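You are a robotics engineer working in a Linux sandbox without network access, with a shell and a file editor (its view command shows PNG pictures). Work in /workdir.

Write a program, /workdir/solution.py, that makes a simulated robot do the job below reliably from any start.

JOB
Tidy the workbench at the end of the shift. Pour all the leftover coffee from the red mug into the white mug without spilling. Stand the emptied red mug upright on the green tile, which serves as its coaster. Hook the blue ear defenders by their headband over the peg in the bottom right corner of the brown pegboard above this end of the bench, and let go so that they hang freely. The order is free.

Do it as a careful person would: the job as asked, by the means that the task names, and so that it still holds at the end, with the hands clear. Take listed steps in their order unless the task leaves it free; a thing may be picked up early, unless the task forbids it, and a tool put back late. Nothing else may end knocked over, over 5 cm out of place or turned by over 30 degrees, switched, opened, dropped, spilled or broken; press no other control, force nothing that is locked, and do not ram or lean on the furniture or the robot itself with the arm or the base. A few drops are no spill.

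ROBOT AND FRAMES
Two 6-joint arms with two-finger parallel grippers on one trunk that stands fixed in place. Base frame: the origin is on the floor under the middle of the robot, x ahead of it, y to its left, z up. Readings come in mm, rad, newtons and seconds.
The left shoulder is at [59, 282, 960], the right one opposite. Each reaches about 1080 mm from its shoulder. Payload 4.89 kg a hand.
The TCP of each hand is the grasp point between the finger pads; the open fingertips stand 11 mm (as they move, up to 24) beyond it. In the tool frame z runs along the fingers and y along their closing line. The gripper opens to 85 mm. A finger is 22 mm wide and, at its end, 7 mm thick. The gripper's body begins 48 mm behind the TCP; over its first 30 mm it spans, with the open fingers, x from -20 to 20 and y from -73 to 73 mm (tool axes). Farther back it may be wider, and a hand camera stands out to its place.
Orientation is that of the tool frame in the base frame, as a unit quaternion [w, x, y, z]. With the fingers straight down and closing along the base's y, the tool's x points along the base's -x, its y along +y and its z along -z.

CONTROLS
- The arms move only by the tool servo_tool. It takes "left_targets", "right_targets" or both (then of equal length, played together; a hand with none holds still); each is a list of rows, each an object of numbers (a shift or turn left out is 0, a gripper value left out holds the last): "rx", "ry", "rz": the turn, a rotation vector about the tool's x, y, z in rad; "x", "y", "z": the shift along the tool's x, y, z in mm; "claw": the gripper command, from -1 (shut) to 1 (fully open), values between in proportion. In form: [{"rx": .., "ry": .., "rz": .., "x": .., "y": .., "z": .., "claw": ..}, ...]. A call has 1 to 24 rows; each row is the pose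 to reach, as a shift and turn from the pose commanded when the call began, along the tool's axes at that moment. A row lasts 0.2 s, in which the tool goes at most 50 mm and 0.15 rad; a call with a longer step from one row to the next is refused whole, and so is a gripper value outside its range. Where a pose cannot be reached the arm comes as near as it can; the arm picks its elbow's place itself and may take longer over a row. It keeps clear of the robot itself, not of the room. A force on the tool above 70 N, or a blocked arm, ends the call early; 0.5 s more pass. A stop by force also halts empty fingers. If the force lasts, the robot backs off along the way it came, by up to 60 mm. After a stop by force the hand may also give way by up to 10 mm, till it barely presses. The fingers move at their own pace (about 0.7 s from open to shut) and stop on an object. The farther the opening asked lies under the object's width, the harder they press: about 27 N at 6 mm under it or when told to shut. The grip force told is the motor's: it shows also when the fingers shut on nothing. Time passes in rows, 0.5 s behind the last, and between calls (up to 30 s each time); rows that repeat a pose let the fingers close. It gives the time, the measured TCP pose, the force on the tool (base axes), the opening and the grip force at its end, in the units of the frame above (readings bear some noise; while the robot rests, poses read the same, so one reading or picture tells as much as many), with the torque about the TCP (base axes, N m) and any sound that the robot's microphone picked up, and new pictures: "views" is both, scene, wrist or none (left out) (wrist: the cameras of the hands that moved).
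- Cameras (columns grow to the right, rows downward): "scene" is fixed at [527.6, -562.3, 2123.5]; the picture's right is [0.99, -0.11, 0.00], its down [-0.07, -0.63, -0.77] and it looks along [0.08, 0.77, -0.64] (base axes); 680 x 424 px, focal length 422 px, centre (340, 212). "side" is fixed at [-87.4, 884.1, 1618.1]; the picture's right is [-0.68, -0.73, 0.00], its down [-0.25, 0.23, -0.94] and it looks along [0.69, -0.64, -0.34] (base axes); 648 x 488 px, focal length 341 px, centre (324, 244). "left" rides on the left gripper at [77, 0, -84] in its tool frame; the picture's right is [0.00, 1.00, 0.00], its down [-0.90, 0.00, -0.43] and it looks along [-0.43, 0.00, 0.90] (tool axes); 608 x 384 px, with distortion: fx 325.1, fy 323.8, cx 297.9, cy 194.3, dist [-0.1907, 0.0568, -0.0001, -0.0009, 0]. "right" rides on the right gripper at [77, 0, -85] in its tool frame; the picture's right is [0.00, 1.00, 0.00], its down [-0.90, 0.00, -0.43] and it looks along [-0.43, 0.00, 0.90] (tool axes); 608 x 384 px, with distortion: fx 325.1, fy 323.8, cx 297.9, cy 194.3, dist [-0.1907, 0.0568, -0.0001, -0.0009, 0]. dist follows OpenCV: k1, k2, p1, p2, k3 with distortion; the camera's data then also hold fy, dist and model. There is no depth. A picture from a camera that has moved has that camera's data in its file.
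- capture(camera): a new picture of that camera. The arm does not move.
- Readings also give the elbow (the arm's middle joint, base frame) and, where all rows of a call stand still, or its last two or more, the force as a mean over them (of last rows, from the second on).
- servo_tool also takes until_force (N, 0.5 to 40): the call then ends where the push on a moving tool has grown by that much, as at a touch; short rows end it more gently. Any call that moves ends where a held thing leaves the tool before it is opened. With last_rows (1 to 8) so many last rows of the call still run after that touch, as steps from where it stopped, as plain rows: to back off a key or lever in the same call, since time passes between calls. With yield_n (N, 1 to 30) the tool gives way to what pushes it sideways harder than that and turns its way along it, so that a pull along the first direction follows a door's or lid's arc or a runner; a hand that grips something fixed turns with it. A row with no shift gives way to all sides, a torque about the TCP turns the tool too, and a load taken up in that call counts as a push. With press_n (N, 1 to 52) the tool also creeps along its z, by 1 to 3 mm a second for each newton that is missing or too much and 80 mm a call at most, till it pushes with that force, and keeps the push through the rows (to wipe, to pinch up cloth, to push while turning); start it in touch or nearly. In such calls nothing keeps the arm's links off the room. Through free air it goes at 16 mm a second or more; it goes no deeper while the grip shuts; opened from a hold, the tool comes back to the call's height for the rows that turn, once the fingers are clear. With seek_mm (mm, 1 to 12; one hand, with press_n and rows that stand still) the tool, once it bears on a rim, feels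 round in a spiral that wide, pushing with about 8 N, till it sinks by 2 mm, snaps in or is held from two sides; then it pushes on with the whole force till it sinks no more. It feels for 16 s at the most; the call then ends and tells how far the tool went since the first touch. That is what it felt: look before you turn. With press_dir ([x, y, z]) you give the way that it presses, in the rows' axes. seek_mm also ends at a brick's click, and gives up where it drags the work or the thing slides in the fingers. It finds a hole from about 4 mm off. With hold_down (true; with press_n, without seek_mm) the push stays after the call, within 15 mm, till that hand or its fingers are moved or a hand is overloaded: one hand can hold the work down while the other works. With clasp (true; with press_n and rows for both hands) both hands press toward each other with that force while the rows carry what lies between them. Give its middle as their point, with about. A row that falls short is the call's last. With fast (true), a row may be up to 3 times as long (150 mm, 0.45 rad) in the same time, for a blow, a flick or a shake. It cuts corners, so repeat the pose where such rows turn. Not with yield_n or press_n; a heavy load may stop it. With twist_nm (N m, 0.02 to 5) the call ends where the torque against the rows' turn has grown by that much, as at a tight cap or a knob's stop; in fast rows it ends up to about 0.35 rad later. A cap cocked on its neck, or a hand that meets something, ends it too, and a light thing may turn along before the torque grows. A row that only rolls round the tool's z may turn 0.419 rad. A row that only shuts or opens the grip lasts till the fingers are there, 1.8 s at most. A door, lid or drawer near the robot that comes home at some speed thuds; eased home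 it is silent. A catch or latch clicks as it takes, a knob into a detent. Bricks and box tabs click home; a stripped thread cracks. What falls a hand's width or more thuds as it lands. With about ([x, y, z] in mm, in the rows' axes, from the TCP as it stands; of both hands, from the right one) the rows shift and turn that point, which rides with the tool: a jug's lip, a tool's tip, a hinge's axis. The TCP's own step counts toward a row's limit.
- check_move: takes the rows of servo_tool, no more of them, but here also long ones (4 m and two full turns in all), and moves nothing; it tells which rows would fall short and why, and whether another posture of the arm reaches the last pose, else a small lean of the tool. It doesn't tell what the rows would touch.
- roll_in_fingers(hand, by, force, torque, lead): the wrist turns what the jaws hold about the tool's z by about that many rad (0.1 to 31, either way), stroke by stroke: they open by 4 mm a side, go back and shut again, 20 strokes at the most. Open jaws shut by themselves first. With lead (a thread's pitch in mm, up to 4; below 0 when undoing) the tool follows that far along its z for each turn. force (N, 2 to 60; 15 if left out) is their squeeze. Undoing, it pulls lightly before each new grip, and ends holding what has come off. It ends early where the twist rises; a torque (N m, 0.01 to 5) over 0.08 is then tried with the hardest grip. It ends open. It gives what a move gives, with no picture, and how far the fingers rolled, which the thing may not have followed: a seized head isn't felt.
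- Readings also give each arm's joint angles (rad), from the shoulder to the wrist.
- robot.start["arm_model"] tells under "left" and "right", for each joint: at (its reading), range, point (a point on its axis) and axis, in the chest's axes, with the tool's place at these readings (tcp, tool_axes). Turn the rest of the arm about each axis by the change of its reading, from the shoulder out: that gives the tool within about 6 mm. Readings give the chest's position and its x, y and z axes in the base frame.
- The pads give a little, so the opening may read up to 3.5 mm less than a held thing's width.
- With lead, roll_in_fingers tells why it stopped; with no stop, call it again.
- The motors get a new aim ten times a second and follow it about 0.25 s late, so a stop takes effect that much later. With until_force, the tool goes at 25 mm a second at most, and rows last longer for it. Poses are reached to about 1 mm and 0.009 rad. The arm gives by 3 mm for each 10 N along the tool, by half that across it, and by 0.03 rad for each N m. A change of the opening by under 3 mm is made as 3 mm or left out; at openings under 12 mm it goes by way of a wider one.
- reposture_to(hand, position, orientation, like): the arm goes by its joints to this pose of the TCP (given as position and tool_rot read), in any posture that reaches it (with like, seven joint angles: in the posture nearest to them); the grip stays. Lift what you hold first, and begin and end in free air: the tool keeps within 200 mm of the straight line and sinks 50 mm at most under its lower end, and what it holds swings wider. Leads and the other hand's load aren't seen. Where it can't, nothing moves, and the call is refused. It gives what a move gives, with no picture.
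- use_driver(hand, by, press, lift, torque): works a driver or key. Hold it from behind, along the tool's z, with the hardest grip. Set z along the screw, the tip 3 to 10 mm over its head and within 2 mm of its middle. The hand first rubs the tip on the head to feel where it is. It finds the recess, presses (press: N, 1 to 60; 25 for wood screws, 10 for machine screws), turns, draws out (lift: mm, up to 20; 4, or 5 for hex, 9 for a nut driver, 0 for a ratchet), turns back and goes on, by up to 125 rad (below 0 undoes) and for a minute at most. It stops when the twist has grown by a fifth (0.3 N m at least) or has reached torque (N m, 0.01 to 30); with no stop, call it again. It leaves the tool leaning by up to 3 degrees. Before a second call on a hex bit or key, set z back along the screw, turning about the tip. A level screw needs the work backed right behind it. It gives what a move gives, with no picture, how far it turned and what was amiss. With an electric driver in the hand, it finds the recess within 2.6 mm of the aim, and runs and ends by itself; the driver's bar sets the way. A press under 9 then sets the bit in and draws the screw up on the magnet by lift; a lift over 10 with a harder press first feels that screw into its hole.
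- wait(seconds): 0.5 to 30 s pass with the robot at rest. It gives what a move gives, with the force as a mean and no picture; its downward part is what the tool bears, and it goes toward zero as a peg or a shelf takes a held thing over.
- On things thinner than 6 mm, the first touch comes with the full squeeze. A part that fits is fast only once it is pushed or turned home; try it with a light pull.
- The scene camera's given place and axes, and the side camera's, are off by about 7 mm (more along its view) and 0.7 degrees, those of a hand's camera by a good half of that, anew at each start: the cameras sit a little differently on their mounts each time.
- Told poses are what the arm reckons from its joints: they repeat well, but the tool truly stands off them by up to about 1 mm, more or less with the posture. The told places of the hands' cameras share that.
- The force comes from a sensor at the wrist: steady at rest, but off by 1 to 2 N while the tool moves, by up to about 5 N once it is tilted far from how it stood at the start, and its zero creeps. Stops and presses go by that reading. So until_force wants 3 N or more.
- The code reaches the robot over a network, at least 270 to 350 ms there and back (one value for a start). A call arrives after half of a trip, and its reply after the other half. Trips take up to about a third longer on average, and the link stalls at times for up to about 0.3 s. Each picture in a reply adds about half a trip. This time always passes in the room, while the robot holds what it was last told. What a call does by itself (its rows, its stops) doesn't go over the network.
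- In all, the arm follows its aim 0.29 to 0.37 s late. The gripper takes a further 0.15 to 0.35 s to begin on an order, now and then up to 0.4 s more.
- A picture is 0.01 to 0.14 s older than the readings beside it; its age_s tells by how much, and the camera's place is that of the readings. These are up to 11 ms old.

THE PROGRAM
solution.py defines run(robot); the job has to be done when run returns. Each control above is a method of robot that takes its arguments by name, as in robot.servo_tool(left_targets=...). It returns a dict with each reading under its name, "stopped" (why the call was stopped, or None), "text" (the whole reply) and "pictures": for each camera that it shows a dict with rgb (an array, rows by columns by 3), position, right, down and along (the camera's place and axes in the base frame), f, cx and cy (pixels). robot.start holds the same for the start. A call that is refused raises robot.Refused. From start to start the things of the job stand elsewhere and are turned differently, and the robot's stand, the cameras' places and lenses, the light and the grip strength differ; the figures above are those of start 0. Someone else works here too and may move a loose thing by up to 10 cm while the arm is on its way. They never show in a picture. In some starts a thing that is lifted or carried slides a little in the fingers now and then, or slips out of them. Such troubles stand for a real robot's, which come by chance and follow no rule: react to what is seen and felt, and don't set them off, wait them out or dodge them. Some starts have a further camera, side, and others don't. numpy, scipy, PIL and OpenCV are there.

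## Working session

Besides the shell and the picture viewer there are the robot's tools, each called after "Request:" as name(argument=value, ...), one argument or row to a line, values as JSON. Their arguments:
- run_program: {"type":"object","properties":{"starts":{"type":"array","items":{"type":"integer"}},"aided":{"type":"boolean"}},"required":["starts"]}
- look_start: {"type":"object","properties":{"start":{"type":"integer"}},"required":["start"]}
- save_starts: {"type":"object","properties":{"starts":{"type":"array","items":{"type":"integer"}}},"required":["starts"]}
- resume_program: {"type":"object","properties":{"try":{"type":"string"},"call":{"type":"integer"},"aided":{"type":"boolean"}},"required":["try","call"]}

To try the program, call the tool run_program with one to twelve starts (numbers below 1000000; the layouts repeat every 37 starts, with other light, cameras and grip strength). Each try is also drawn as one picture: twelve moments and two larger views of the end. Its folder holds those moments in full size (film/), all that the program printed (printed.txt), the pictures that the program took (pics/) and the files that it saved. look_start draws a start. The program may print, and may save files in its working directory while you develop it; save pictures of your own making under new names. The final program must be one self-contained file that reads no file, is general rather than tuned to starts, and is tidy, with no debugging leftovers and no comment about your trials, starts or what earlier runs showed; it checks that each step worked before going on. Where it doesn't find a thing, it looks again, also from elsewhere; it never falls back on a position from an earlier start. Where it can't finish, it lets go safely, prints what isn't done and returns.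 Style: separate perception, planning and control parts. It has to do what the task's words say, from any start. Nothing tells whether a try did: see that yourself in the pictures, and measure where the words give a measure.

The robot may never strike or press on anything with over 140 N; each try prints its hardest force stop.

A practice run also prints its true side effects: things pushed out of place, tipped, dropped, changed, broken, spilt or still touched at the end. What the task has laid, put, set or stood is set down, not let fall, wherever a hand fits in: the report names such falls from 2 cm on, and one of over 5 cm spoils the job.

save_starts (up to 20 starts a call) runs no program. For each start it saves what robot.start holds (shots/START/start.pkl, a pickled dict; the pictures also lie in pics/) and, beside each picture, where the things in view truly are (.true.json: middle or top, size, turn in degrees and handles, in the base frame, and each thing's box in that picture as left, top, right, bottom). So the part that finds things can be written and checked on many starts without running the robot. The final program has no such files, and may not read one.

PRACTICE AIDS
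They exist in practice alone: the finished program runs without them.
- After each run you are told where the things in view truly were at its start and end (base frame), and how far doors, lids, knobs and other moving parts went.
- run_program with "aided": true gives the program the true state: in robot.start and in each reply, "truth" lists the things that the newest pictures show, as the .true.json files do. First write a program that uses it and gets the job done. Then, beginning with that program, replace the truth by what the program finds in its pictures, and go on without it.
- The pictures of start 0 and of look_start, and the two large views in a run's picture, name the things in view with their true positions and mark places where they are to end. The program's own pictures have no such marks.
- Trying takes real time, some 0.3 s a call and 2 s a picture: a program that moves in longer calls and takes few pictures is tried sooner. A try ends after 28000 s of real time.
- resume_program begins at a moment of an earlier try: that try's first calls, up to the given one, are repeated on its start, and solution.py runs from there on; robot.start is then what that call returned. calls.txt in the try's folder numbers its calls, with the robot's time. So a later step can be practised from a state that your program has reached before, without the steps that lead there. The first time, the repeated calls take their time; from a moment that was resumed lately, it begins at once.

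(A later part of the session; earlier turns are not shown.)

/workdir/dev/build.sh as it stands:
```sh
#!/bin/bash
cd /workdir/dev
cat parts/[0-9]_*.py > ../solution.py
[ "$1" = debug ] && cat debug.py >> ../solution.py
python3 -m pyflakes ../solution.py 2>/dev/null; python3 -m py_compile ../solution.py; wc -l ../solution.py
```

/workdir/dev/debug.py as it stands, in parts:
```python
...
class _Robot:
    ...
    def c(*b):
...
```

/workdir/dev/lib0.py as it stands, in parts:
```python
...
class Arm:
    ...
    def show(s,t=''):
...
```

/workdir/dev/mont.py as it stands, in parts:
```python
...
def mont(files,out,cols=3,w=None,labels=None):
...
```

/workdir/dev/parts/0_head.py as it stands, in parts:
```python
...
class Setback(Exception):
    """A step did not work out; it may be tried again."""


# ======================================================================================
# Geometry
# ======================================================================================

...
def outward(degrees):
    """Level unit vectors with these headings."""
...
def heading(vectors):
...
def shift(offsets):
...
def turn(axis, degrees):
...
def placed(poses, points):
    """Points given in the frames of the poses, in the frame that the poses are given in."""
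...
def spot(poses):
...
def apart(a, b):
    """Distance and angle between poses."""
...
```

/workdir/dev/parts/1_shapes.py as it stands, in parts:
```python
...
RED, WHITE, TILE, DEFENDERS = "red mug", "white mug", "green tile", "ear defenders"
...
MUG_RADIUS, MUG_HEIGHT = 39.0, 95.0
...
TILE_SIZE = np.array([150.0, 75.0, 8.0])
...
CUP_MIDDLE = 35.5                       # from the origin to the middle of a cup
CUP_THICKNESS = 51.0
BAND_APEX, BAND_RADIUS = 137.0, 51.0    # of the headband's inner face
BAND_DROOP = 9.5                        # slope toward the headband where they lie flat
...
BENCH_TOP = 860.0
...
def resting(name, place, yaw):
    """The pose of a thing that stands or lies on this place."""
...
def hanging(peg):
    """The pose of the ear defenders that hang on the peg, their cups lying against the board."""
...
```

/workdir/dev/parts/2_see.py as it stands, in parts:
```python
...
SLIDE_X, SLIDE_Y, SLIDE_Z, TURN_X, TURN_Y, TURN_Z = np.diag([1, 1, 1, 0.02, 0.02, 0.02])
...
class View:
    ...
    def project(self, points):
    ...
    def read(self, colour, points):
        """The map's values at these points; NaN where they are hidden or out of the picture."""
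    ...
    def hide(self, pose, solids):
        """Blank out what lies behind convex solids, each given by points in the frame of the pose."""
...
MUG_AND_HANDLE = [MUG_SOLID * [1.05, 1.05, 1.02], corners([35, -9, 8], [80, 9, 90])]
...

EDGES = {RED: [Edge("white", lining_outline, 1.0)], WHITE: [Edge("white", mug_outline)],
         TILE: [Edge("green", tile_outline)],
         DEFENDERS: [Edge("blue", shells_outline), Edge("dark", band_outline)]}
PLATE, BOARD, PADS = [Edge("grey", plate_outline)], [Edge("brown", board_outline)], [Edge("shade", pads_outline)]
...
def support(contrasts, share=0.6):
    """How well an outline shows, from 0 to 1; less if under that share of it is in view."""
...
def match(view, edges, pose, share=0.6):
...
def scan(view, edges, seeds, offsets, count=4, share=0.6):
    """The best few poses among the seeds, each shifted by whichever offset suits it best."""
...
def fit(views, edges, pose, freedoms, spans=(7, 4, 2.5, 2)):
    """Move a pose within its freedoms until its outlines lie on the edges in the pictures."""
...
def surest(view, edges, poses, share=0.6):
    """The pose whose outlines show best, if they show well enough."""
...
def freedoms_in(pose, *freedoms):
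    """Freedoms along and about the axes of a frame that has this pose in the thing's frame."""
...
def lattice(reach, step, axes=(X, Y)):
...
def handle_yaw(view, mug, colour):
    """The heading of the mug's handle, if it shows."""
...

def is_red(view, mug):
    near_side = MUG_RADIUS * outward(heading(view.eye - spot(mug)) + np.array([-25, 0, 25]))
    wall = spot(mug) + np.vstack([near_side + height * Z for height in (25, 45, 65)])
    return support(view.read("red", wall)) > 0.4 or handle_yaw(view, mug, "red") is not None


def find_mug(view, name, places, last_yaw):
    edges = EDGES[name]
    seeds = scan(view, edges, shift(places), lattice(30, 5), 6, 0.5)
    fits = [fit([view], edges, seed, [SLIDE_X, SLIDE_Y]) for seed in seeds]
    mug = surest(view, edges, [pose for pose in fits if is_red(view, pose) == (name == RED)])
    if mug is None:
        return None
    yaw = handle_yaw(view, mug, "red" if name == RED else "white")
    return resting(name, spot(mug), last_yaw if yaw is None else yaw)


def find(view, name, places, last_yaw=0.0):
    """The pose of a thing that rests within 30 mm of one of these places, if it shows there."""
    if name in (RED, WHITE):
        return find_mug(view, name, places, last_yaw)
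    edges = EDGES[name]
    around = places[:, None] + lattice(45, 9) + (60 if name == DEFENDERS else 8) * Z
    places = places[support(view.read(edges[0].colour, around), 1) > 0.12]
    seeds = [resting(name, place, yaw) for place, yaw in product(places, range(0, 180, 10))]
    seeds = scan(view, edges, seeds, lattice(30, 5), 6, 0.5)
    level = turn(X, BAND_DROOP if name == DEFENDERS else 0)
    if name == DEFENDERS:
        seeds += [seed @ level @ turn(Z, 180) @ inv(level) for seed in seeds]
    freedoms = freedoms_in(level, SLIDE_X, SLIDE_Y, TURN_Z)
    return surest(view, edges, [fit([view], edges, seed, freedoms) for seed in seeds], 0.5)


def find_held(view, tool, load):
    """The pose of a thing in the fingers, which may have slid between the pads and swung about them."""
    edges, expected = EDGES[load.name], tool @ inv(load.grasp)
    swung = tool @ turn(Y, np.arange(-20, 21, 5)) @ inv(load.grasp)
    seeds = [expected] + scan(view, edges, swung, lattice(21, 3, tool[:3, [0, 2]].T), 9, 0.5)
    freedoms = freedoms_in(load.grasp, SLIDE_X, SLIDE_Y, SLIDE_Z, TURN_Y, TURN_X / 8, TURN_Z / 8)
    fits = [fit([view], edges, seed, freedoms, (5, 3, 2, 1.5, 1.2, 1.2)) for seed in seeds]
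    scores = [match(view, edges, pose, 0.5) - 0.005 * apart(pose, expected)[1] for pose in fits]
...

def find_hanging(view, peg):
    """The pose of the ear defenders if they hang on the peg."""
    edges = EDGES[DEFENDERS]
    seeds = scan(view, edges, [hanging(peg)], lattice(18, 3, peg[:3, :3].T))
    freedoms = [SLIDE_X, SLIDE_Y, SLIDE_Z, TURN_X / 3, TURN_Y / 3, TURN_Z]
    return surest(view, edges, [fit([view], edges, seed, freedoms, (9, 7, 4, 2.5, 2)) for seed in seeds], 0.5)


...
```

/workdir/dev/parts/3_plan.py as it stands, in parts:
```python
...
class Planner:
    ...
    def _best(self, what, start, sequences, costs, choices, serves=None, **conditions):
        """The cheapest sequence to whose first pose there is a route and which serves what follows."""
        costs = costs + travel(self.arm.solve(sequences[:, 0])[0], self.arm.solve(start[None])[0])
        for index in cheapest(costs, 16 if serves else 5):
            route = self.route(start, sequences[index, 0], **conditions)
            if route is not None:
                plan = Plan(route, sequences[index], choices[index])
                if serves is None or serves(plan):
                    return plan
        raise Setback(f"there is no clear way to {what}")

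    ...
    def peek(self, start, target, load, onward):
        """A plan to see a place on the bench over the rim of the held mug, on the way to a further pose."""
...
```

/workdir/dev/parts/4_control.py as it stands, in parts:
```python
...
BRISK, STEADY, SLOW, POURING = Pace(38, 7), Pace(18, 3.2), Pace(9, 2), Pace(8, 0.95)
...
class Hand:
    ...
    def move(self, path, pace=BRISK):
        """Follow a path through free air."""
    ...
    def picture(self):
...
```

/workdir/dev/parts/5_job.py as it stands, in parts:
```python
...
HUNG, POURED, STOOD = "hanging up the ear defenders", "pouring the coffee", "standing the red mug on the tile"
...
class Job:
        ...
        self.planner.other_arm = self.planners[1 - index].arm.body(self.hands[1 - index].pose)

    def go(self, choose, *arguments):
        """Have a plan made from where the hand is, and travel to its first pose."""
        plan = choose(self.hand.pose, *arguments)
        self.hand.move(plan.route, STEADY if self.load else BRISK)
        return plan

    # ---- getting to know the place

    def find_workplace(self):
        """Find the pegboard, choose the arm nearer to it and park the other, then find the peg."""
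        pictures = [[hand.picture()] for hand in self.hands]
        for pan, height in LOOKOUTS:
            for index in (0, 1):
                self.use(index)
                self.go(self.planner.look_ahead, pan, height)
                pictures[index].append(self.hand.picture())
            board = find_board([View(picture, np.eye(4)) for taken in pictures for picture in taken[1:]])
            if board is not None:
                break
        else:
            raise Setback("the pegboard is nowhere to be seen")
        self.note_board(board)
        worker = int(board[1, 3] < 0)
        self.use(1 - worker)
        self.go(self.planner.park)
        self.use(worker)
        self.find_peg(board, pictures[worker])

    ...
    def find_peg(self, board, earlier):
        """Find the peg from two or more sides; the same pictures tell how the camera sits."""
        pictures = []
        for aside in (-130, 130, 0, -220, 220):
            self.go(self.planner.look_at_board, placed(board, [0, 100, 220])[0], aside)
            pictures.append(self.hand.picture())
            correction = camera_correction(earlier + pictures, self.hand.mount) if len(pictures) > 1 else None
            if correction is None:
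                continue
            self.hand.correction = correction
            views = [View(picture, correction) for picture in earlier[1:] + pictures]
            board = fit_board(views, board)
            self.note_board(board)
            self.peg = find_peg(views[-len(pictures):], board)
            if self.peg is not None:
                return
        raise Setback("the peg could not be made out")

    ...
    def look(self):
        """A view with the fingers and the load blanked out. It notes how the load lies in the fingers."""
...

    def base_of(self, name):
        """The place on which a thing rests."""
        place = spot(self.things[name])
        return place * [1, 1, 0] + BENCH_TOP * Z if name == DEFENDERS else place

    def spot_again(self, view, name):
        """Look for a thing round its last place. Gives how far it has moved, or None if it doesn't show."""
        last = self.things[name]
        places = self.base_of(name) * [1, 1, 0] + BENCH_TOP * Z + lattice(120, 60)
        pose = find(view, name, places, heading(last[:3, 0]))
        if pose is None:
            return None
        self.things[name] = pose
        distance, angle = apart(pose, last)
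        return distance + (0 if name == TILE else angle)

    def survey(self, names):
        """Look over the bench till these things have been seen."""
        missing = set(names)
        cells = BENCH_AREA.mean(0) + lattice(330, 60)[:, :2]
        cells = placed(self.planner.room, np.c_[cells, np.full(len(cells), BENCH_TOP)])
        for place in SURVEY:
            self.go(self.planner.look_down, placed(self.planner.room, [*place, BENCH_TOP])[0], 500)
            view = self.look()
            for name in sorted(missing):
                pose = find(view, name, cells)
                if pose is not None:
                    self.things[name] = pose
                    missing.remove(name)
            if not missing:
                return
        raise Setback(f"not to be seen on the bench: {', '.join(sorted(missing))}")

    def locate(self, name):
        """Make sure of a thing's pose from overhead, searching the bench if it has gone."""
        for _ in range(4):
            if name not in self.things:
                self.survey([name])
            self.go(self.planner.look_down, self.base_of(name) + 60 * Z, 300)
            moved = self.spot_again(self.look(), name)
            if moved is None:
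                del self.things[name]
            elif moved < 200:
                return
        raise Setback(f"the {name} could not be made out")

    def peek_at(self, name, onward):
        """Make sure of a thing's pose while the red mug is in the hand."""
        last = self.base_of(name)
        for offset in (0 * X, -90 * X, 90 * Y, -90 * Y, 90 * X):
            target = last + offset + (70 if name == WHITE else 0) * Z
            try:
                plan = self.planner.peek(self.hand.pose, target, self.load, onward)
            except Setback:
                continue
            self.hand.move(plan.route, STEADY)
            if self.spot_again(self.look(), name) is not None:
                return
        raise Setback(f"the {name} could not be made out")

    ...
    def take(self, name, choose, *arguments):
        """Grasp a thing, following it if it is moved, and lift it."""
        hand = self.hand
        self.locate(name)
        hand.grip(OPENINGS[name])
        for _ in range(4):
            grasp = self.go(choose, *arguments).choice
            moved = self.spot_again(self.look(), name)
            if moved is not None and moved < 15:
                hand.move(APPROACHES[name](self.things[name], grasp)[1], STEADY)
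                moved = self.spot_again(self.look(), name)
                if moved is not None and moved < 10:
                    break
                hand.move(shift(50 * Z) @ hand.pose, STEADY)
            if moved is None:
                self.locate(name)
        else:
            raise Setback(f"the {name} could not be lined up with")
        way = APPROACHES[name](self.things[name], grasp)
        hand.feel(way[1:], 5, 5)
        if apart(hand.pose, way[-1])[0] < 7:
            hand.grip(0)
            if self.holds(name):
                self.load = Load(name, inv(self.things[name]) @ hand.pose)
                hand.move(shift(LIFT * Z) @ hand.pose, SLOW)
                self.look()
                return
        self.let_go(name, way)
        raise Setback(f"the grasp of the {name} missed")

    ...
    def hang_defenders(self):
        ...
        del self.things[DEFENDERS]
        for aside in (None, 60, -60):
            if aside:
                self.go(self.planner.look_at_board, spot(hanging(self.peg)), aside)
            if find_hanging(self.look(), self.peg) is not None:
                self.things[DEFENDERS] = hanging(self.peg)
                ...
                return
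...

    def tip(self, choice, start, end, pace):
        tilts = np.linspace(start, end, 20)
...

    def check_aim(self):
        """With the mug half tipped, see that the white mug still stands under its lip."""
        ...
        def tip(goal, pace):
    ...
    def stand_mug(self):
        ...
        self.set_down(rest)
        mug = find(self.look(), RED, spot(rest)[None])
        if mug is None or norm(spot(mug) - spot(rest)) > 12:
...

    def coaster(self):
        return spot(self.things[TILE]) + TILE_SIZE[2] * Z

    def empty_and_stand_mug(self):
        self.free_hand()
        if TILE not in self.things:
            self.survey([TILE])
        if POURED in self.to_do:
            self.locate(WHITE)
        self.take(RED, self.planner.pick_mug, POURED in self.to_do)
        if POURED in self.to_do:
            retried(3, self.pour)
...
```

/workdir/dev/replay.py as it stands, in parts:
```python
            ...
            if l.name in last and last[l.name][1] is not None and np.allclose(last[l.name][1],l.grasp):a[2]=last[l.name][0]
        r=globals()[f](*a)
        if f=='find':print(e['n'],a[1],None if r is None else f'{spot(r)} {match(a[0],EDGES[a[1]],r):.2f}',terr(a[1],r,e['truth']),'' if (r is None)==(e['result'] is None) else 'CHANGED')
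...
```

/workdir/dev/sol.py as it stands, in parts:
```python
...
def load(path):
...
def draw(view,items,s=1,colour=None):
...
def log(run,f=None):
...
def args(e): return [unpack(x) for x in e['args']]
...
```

```bash
cd /workdir/dev; python3 - <<'E'
import re
def sub(f,a,b,n=1):
    s=open(f).read();assert s.count(a)>=1,(f,a);assert n==0 or s.count(a)==n,(f,a,s.count(a));open(f,'w').write(s.replace(a,b))
H,S,P,C,J='parts/0_head.py','parts/2_see.py','parts/3_plan.py','parts/4_control.py','parts/5_job.py'
sub(H,'''    """A step did not work out; it may be tried again."""
''','''    """A step did not work out; it may be tried again."""


class NoWay(Setback):
    """No move could be planned, so none was made."""
''')
sub('parts/1_shapes.py','CUP_THICKNESS = 51.0\n','')
sub(P,'raise Setback(f"there is no clear way to {what}")','raise NoWay(f"there is no clear way to {what}")')
sub(P,'''            except Setback:
                return None
''','''            except NoWay:
                return None
''')
s=open(S).read()
a=s.index('def is_red(');b=s.index('def find_hanging(')
s=s[:a]+'''def is_red(view, mug):
    """Whether the mug's wall or its handle shows red."""
    near_side = MUG_RADIUS * outward(heading(view.eye - spot(mug)) + np.arange(-30, 31, 10))
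    wall = spot(mug) + near_side[:, None] + np.outer(np.arange(25, 90, 8), Z)
    return support(np.fmax.reduce(view.read("red", wall), 1)) > 0.6 or handle_yaw(view, mug, "red") is not None


def find_mug(view, name, places, last):
    """The mugs are told apart by their colour, unless one stands where it was last seen."""
    def is_meant(pose):
        return last is not None and apart(pose, last)[0] < 25 or is_red(view, pose) == (name == RED)

    edges = EDGES[name]
    seeds = scan(view, edges, shift(places), lattice(30, 5), 6, 0.5)
    mug = surest(view, edges, list(filter(is_meant, (fit([view], edges, seed, [SLIDE_X, SLIDE_Y]) for seed in seeds))))
    if mug is None:
        return None
    yaw = handle_yaw(view, mug, "red" if name == RED else "white")
    if yaw is None:
        yaw = 0.0 if last is None else heading(last[:3, 0])
    return resting(name, spot(mug), yaw)


def find(view, name, places, last=None, share=0.5):
    """The pose of a thing that rests within 30 mm of one of these places, if that share of it shows."""
    if name in (RED, WHITE):
        return find_mug(view, name, places, last)
    edges = EDGES[name]
    around = places[:, None] + lattice(63, 9) + (60 if name == DEFENDERS else 8) * Z
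    places = places[np.nansum(view.read(edges[0].colour, around), 1) > 10]
    seeds = [resting(name, place, yaw) for place, yaw in product(places, range(0, 180, 10))]
    seeds = scan(view, edges, seeds, lattice(30, 5), 6, share)
    level = turn(X, BAND_DROOP if name == DEFENDERS else 0)
    if name == DEFENDERS:
        seeds += [seed @ level @ turn(Z, 180) @ inv(level) for seed in seeds]
    freedoms = freedoms_in(level, SLIDE_X, SLIDE_Y, TURN_Z)
    return surest(view, edges, [fit([view], edges, seed, freedoms) for seed in seeds], share)


def find_held(view, tool, load):
    """The pose of a thing in the fingers, which may have slid between the pads and swung about them.

    Seen from above, a mug's rim hardly shows small turns, so only coarse ones are considered for it.
    """
    edges, expected = EDGES[load.name], tool @ inv(load.grasp)
    swung = tool @ turn(Y, np.arange(-20, 21, 5)) @ inv(load.grasp)
    seeds = [expected] + scan(view, edges, swung, lattice(21, 3, tool[:3, [0, 2]].T), 9, 0.5)
    turns, doubt = ([], 0.015) if load.name == RED else ([TURN_Y, TURN_X / 8, TURN_Z / 8], 0.005)
    freedoms = freedoms_in(load.grasp, SLIDE_X, SLIDE_Y, SLIDE_Z, *turns)
    fits = [fit([view], edges, seed, freedoms, (5, 3, 2, 1.5, 1.2, 1.2)) for seed in seeds]
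    scores = [match(view, edges, pose, 0.5) - doubt * apart(pose, expected)[1] for pose in fits]
    return surest(view, edges, [fits[np.argmax(scores)]], 0.5)


'''+s[b:]
open(S,'w').write(s)

sub(J,'''    # ---- getting to know the place
''','''    def visit(self, choose, *arguments):
        """Travel to a viewpoint if there is a way; tells whether there was."""
        try:
            self.go(choose, *arguments)
        except NoWay:
            return False
        return True

    # ---- getting to know the place
''')
sub(J,'''                self.go(self.planner.look_ahead, pan, height)
                pictures[index].append(self.hand.picture())
''','''                if self.visit(self.planner.look_ahead, pan, height):
                    pictures[index].append(self.hand.picture())
''')
sub(J,'''        for aside in (-130, 130, 0, -220, 220):
            self.go(self.planner.look_at_board, placed(board, [0, 100, 220])[0], aside)
''','''        for aside in (-130, 130, 0, -240, 220, -60):
            if not self.visit(self.planner.look_at_board, placed(board, [0, 100, 220])[0], aside):
                continue
''')
sub(J,'''    def spot_again(self, view, name):
        """Look for a thing round its last place. Gives how far it has moved, or None if it doesn't show."""
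        last = self.things[name]
        places = self.base_of(name) * [1, 1, 0] + BENCH_TOP * Z + lattice(120, 60)
        pose = find(view, name, places, heading(last[:3, 0]))
''','''    def coaster(self):
        return spot(self.things[TILE]) + TILE_SIZE[2] * Z

    def spot_again(self, view, name, share=0.5):
        """Look for a thing round its last place. Gives how far it has moved, or None if it doesn't show."""
        last = self.things[name]
        places = spot(last) * [1, 1, 0] + BENCH_TOP * Z + lattice(120, 60)
        if name == RED and TILE in self.things:
            places = np.vstack([places, self.coaster() + lattice(30, 60)])
        pose = find(view, name, places, last, share)
''')
sub(J,'''            self.go(self.planner.look_down, placed(self.planner.room, [*place, BENCH_TOP])[0], 500)
''','''            if not self.visit(self.planner.look_down, placed(self.planner.room, [*place, BENCH_TOP])[0], 500):
                continue
''')
sub(J,'''        """Make sure of a thing's pose from overhead, searching the bench if it has gone."""
        for _ in range(4):
            if name not in self.things:
                self.survey([name])
            self.go(self.planner.look_down, self.base_of(name) + 60 * Z, 300)
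            moved = self.spot_again(self.look(), name)
            if moved is None:
                del self.things[name]
            elif moved < 200:
                return
''','''        """Make sure of a thing's pose from overhead, searching the bench if it has gone; gives the view."""
        for distance in (300, 340, 280, 380):
            if name not in self.things:
                self.survey([name])
            self.go(self.planner.look_down, spot(self.things[name]) * [1, 1, 0] + (BENCH_TOP + 60) * Z, distance)
            view = self.look()
            if self.spot_again(view, name) is not None:
                return view
            del self.things[name]
''')
sub(J,'''        last = self.base_of(name)
        for offset in (0 * X, -90 * X, 90 * Y, -90 * Y, 90 * X):
            target = last + offset + (70 if name == WHITE else 0) * Z
            try:
                plan = self.planner.peek(self.hand.pose, target, self.load, onward)
            except Setback:
                continue
            self.hand.move(plan.route, STEADY)
            if self.spot_again(self.look(), name) is not None:
                return
''','''        last = spot(self.things[name]) + (70 if name == WHITE else 0) * Z
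        for offset in (0 * X, -90 * X, 90 * Y, -90 * Y, 90 * X):
            if (self.visit(self.planner.peek, last + offset, self.load, onward)
                    and self.spot_again(self.look(), name) is not None):
                return
''')
s=open(J).read()
a=s.index('    def base_of(');b=s.index('    def coaster(')
s=s[:a]+s[b:]
a=s.index('    def tip(self, choice');b=s.index('    def check_aim(')
s=s[:a]+s[b:]
a=s.index('        mug = find(self.look(), RED');b=s.index('    def empty_and_stand_mug(')
s=s[:a]+'''        view = self.locate(RED)
        view.hide(self.things[RED], MUG_AND_HANDLE)
        if self.spot_again(view, TILE, 0.3) is None:
            del self.things[TILE]
            raise Setback("the tile doesn't show under the red mug")
        if norm(spot(self.things[RED]) - self.coaster()) > 15:
            raise Setback("the red mug doesn't stand in the middle of the tile")
        self.to_do.remove(STOOD)

'''+s[b:]
open(J,'w').write(s)
sub(J,'''                hand.move(shift(50 * Z) @ hand.pose, STEADY)
            if moved is None:
                self.locate(name)
''','''                hand.move(shift(50 * Z) @ hand.pose, STEADY)
            self.locate(name)
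''')
sub(J,'''        for aside in (None, 60, -60):
            if aside:
                self.go(self.planner.look_at_board, spot(hanging(self.peg)), aside)
''','''        for aside in (None, -60, 60, -160):
            if aside and not self.visit(self.planner.look_at_board, spot(hanging(self.peg)), aside):
                continue
''')
E
sed -i 's/if f==.find.:print(e\[.n.\],a\[1\]/if f=="find":print(e["n"],a[1]/' replay.py
python3 - <<'E'
s=open('/workdir/dev/replay.py').read()
s=s.replace("        r=globals()[f](*a)","        if f=='find' and len(a)>3 and np.ndim(a[3])==0 and a[3] is not None:a[3]=None\n        r=globals()[f](*a)")
open('/workdir/dev/replay.py','w').write(s)
E
./build.sh debug; OMP_NUM_THREADS=1 python3 replay.py find_held 10 | grep -v "ear def"; OMP_NUM_THREADS=1 python3 replay.py find 10 | awk 'NR<20 || /start/ || /CHANGED/ || !/red mug/'
```

```text
1603 ../solution.py
/workdir/runs/010_start0
57 red mug 0.99 d [-0.1 -0.5  0.6] rot [-0. -0. -0.] ERR [-2.1 -0.4  0.9] yaw -3 dtilt -1
59 red mug 1.00 d [-2.  -0.1  5.4] rot [0. 0. 0.] ERR [-1.  -2.9  0.9] yaw -6 dtilt -2
61 red mug 1.00 d [-3.4  0.   3.9] rot [ 0.  0. -0.] ERR [-1.9 -3.8  1. ] yaw -6 dtilt -2
63 red mug 1.00 d [ 0. -0. -0.] rot [ 0. -0.  0.] ERR [-1.8 -3.8 -1.7] yaw -7 dtilt -3
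65 red mug 1.00 d [-0.  0.  0.] rot [-0. -0.  0.] ERR [-1.  -2.4 -2.8] yaw -6 dtilt -3
67 red mug 0.97 d [-0. -0.  0.] rot [-0.  0. -0.] ERR [-1.1 -1.8 -3.1] yaw -4 dtilt -3
69 red mug 0.93 d [ 0.  -0.   0.1] rot [-0.  0.  0.] ERR [-0.7 -0.6 -3.7] yaw -1 dtilt -2
71 red mug 0.85 d [-0.1  0.   0.1] rot [-0. -0.  0.] ERR [-0.8 -0.2 -3.5] yaw 2 dtilt -3
77 red mug 0.96 d [0.5 0.  0.3] rot [-0. -0. -0.] ERR [-0.2 -3.1  0.4] yaw -6 dtilt 0
80 red mug 0.98 d [ 0.1  0.  -0. ] rot [-0. -0.  0.] ERR [ 0.5 -2.4  0.7] yaw -6 dtilt 0
/workdir/runs/010_start1
57 red mug 0.97 d [ 0.5  0.4 -1.1] rot [-0.  0.  0.] ERR [-0.8 -0.5  0.7] yaw -1 dtilt 0
59 red mug 0.98 d [ 0. -0.  0.] rot [-0. -0. -0.] ERR [-0.8 -0.4  1.5] yaw -1 dtilt -0
61 red mug 0.98 d [ 0.  0. -0.] rot [ 0. -0. -0.] ERR [-0.8 -0.6  1.7] yaw -1 dtilt 0
63 red mug 0.93 d [ 0. -0.  0.] rot [ 0. -0.  0.] ERR [-0.1  0.7  1.9] yaw -1 dtilt 0
65 red mug 0.89 d [0.  0.  0.1] rot [ 0. -0.  0.] ERR [-0.3  1.2  2.2] yaw -3 dtilt 1
67 red mug 0.81 d [0.  0.  0.1] rot [-0. -0.  0.] ERR [-0.2  1.9  1.2] yaw -3 dtilt 0
69 red mug 0.76 d [-0.   0.   0.1] rot [ 0. -0.  0.] ERR [0.7 1.4 1.6] yaw -1 dtilt 1
71 red mug None 
77 red mug 0.93 d [ 1.4 -0.   2. ] rot [-0.  0. -0.] ERR [-2.3 -0.7  2.2] yaw 2 dtilt 3
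80 red mug 0.95 d [-0. -0.  0.] rot [-0. -0.  0.] ERR [-2.8 -0.5  2.4] yaw 3 dtilt 3
/workdir/runs/010_start17
64 red mug 0.99 d [ 1.2 -0.2 -2.7] rot [ 0. -0.  0.] ERR [-0.3 -0.   2.6] yaw -1 dtilt 0
66 red mug 1.00 d [ 0.  0. -0.] rot [ 0. -0.  0.] ERR [-0.5  0.2  2.8] yaw -1 dtilt 0
68 red mug 0.97 d [-0.   0.   0.1] rot [ 0.  0. -0.] ERR [0.2 0.  2.1] yaw -1 dtilt -0
70 red mug 0.99 d [ 0. -0. -0.] rot [ 0. -0. -0.] ERR [-0.6 -1.2  2. ] yaw -1 dtilt 1
72 red mug 1.00 d [-0. -0.  0.] rot [ 0. -0. -0.] ERR [-0.3 -1.2  2.4] yaw -0 dtilt -0
74 red mug 0.92 d [-0. -0.  0.] rot [ 0. -0. -0.] ERR [-0.7 -0.6  1.5] yaw 0 dtilt -0
77 red mug 0.95 d [-0.  -0.   0.1] rot [-0. -0.  0.] ERR [-0.1 -0.7  0.2] yaw 0 dtilt -0
79 red mug 0.85 d [-0.  0.  0.] rot [ 0. -0.  0.] ERR [-0.4 -0.9  0.7] yaw 1 dtilt -0
85 red mug 0.98 d [-0.1  0.   0. ] rot [-0.  0. -0.] ERR [-0.6 -0.7  2.9] yaw -1 dtilt -0
88 red mug 1.00 d [ 0.  -0.  -0.1] rot [-0.  0.  0.] ERR [-0.1 -1.1  2.5] yaw -0 dtilt -0
/workdir/runs/010_start5
/workdir/runs/010_start0
13 ear defenders [423.1 485.6 901. ] 0.90 ERR [-0.8 -4.  -0.1] yaw 1 dtilt 9 h@[  1.6 134.5  -1.8] 
13 green tile None  
13 red mug None  
13 white mug [740.5 298.2 860. ] 0.73 ERR [ 1.  -1.8  0.5] yaw 0 dtilt 0 
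15 green tile [881.6 108.8 860. ] 0.87 ERR [ 0.6 -2.2 -0. ] yaw -0 dtilt 0 
15 red mug [605.9 151.  860. ] 0.99 ERR [ 0.1 -2.9  0.5] yaw 0 dtilt 0 
18 ear defenders [423.1 489.9 901. ] 0.80 ERR [-0.2  0.1 -0.1] yaw 2 dtilt 10 h@[  2.4 138.6  -1.1] 
21 ear defenders [424.7 489.6 901. ] 0.87 ERR [ 0.9 -0.2 -0.1] yaw 2 dtilt 9 h@[  2.7 138.6  -1.1] 
23 ear defenders [424.8 489.5 901. ] 0.91 ERR [ 1.1 -0.2 -0.1] yaw 2 dtilt 9 h@[  3.2 138.6  -1.1] 
46 white mug [739.3 300.  860. ] 0.89 ERR [-0.2 -0.   0.5] yaw 0 dtilt 0 
48 red mug [605.7 151.9 860. ] 1.00 ERR [-0.  -2.   0.5] yaw 0 dtilt 0 
51 red mug [605.3 152.2 860. ] 0.96 ERR [22.8 16.2  0.5] yaw 105 dtilt 0 
53 red mug [605.7 152.5 860. ] 0.99 ERR [-0.1 -1.3  0.5] yaw 0 dtilt 0 
59 white mug [738.8 298.9 860. ] 0.90 ERR [-0.7 -1.1  0.5] yaw 0 dtilt 0 
63 white mug [740.4 298.3 860. ] 0.80 ERR [ 0.8 -2.7  0.5] yaw -3 dtilt 0 
77 green tile [881.6 107.5 860. ] 0.92 ERR [ 0.6 -3.5  0. ] yaw -1 dtilt 0 
85 red mug [880.4 110.5 868. ] 0.99 ERR [1.9 4.5 0.5] yaw 18 dtilt 0 CHANGED
88 red mug [881.9 109.9 860. ] 0.75 ERR [ 2.5 -1.8 -7.5] yaw -0 dtilt 0 
/workdir/runs/010_start1
13 ear defenders [476.2 454.4 901. ] 0.90 ERR [-0.1 -2.7 -0.1] yaw 1 dtilt 9 h@[  1.8 136.   -1.6] 
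13 green tile None  
13 white mug [692.8 329.9 860. ] 0.85 ERR [-0.1 -1.4  0.5] yaw -4 dtilt 0 
15 green tile [790.   83.5 860. ] 0.88 ERR [ 0.  -0.5 -0. ] yaw 0 dtilt 0 
18 ear defenders [475.5 457.1 901. ] 0.83 ERR [-0.7 -0.  -0.1] yaw 1 dtilt 10 h@[  1.3 138.6  -1.1] 
21 ear defenders [477.  457.3 901. ] 0.87 ERR [ 1.5  0.1 -0.1] yaw 2 dtilt 10 h@[  4.7 138.8  -1.1] 
23 ear defenders [476.7 457.6 901. ] 0.86 ERR [ 1.3  0.5 -0.1] yaw 2 dtilt 10 h@[  4.9 139.1  -1.1] 
46 white mug [692.3 332.3 860. ] 0.83 ERR [0.4 0.9 0.5] yaw -1 dtilt 0 
59 white mug [692.8 333.  860. ] 0.89 ERR [0.8 1.6 0.5] yaw -1 dtilt 0 
63 white mug [691.3 330.9 860. ] 0.88 ERR [19.8 17.9  0.5] yaw 95 dtilt 0 
77 green tile [790.4  83.9 860. ] 0.82 ERR [ 0.4 -0.1  0. ] yaw -1 dtilt 0 
/workdir/runs/010_start17
13 ear defenders [617.3 339.8 901. ] 0.81 ERR [ 1.1 -0.5 -0.1] yaw 0 dtilt 10 h@[  1.2 140.4  -0.8] 
13 green tile None  
13 white mug [759.2 328.4 860. ] 0.86 ERR [ 1.8 -0.8  0.5] yaw 4 dtilt 0 
15 green tile [928.4 109.8 860. ] 0.98 ERR [ 2.4 -2.2  0. ] yaw 0 dtilt 0 
18 ear defenders [619.8 339.1 901. ] 0.62 ERR [ 3.6  0.2 -0.1] yaw -1 dtilt 9 h@[ -2.3 142.8  -0.4] 
22 ear defenders [615.4 338.9 901. ] 0.82 ERR [-0.8 -2.  -0.1] yaw 1 dtilt 9 h@[  3.9 138.4  -1.2] 
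24 ear defenders [583.4 275.5 901. ] 0.70 ERR [-1.8 -2.  -0.1] yaw 1 dtilt 9 h@[  2.2 137.8  -1.3] 
27 ear defenders [584.7 275.7 901. ] 0.76 ERR [-0.5 -2.7 -0.1] yaw 2 dtilt 9 h@[  4.7 139.   -1.1] 
29 ear defenders [584.8 275.8 901. ] 0.79 ERR [-0.4 -2.7 -0.1] yaw 2 dtilt 9 h@[  4.9 139.1  -1.1] 
53 white mug [756.9 327.7 860. ] 0.75 ERR [ 0.3 -0.9  0.5] yaw 1 dtilt 0 
66 white mug [757.6 326.8 860. ] 0.74 ERR [ 0.9 -1.9  0.5] yaw 1 dtilt 0 
70 white mug [756.  327.6 860. ] 0.84 ERR [-0.7 -1.   0.5] yaw 1 dtilt 0 
85 green tile [926.7 110.9 860. ] 0.98 ERR [ 0.7 -1.1  0. ] yaw -0 dtilt 0 
/workdir/runs/010_start5
```

```bash
cd /workdir/dev; cat > show.py <<'E'
from sol import *
# show.py run_dir n,n,n [colour]
d=glob.glob('/workdir/runs/'+sys.argv[1]+'*')[0];ns=[int(x) for x in sys.argv[2].split(',')];colour=sys.argv[3] if len(sys.argv)>3 else None
ims=[];lab=[]
for n in ns:
    items=[];v=None
    for e in log(d):
        if e['n']!=n or e['f'] not in('find','find_held','find_hanging','coffee_shows'):continue
        a=args(e);v=a[0]
        if e['f']=='coffee_shows':continue
        name=a[1] if e['f']=='find' else a[2].name if e['f']=='find_held' else DEFENDERS
        items.append((EDGES[name],e['result']))
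    if v is not None: ims.append(draw(v,items,1,colour));lab.append(str(n))
mont(ims,'/tmp/m.png',2 if len(ims)<5 else 3,labels=lab)
E
OMP_NUM_THREADS=1 python3 show.py 010_start17 18,24,74,79; cp /tmp/m.png /tmp/m1.png;  OMP_NUM_THREADS=1 python3 show.py 010_start1/ 63,67,71,73
```

```text
Traceback (most recent call last):
  File "/workdir/dev/show.py", line 7, in <module>
    for e in log(d):
             ~~~^^^
  File "/workdir/dev/sol.py", line 53, in log
    return [e for e in pickle.load(open(d+'/log.pkl','rb')) if f is None or e['f']==f]
                                   ~~~~^^^^^^^^^^^^^^^^^^^
FileNotFoundError: [Errno 2] No such file or directory: '/workdir/runs/010_start1/film/log.pkl'
```

View /tmp/m1.png

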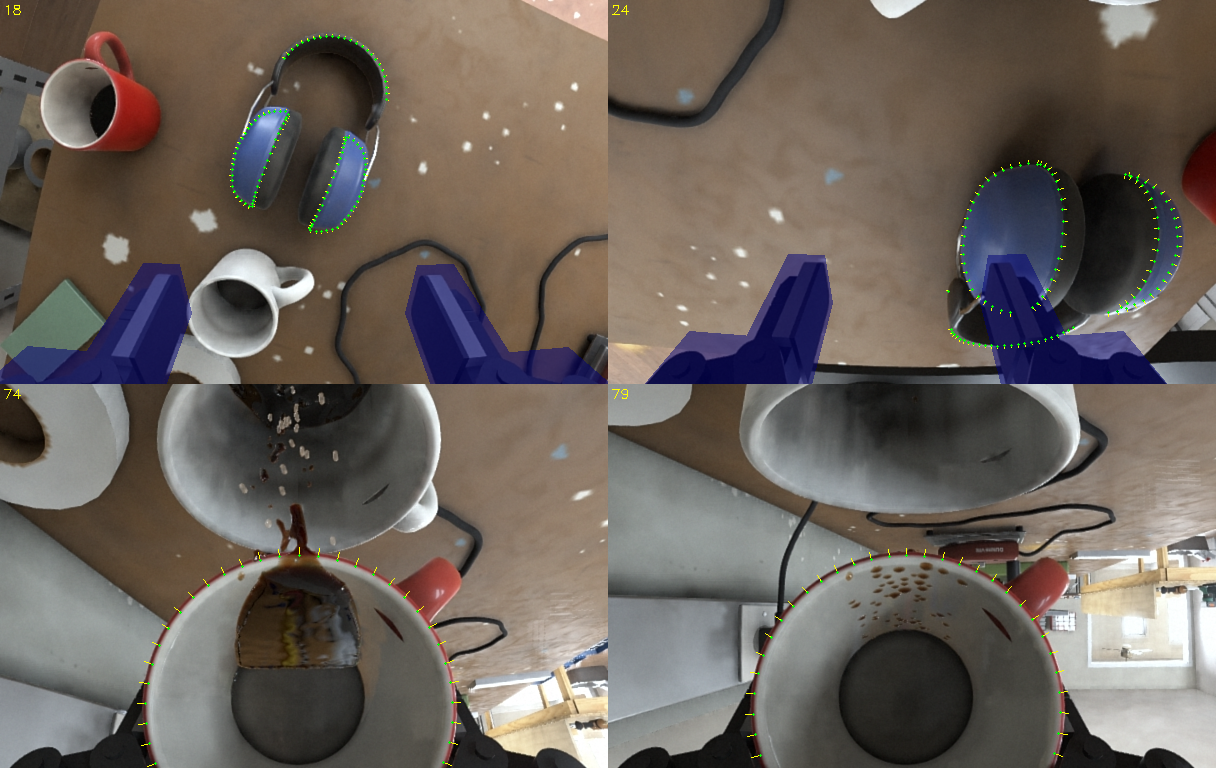

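View /tmp/m.png

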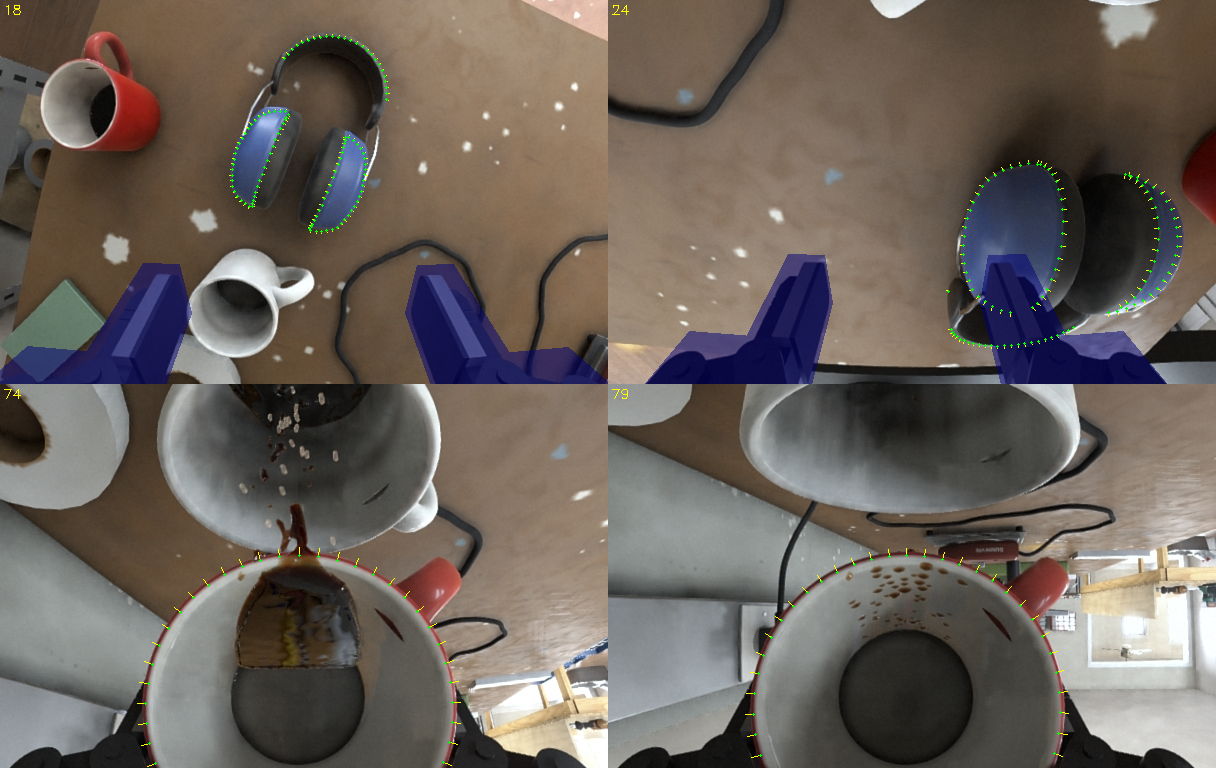

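```bash
cd /workdir/dev; sed -i "s#glob.glob('/workdir/runs/'+sys.argv\[1\]+'\*')\[0\]#'/workdir/runs/'+sys.argv[1]#" show.py; cat > t1.py <<'E'
from sol import *
ims=[]
for n in (18,24):
  e=[e for e in log('/workdir/runs/010_start17','find') if e['n']==n][0];v=args(e)[0];T=e['result']
  print([round(match(v,[x],T),2) for x in EDGES[DEFENDERS]])
  im=draw(v,[(EDGES[DEFENDERS],T)],2,'blue');c=(v.project(spot(T)[None]+40*T[:3,1])[0]*2).astype(int)
  x,y=np.clip(c[0]-300,0,616),np.clip(c[1]-250,0,268)
  ims+=[im[y:y+500,x:x+600],draw(v,[(EDGES[DEFENDERS],T)],2)[y:y+500,x:x+600]]
mont(ims,'/tmp/m.png',2)
E
OMP_NUM_THREADS=1 python3 t1.py
```

```text
[np.float64(0.57), np.float64(0.81)]
[np.float64(0.65), np.float64(0.68)]
```

View /tmp/m.png

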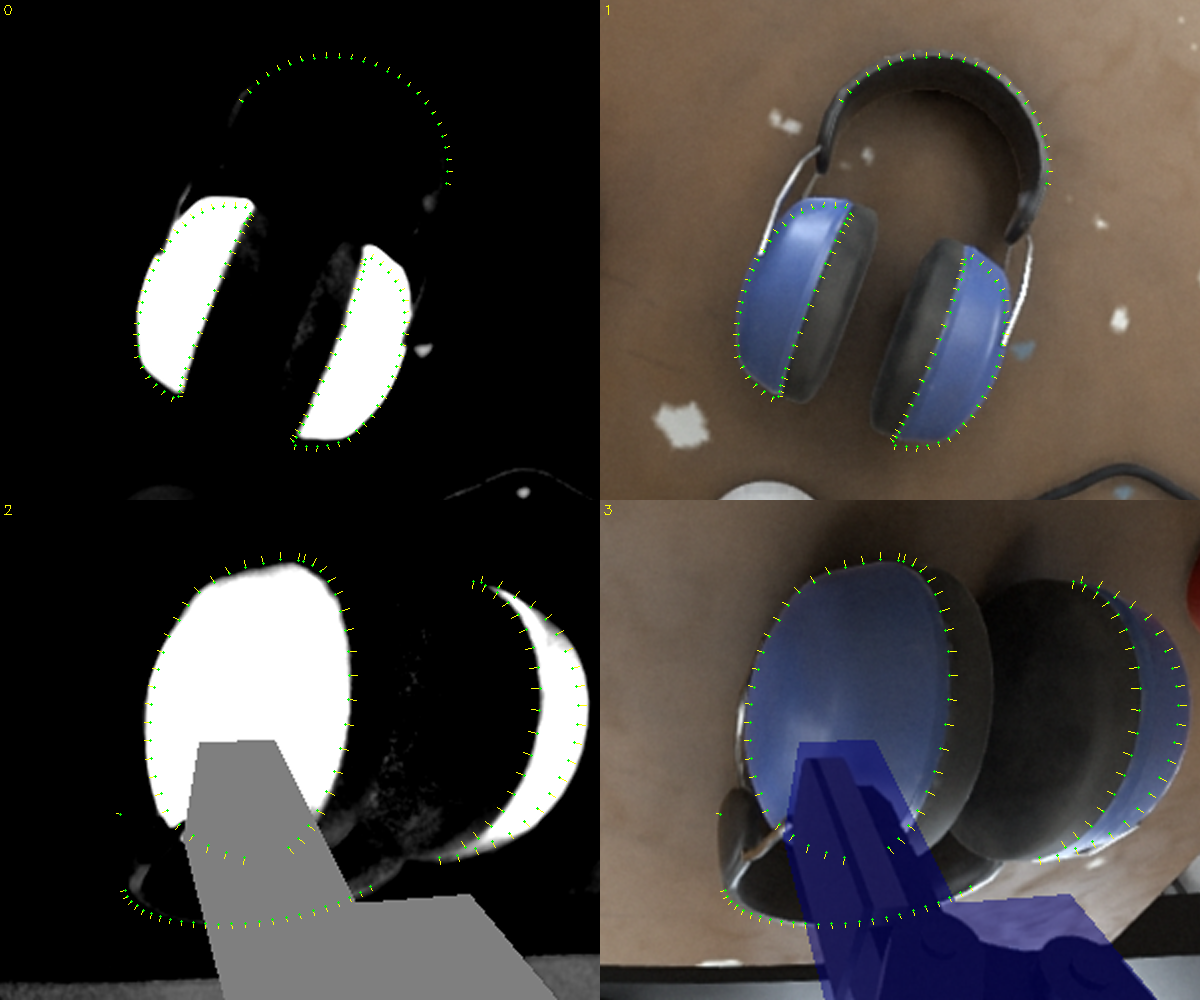

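```bash
cd /workdir/dev; sed -i 's/Edge("white", lining_outline, 1.0)/Edge("white", lining_outline, 0.7)/; s/Edge("blue", shells_outline)/Edge("blue", shells_outline, 3.0)/' parts/2_see.py; ./build.sh debug
```

```text
1603 ../solution.py
```

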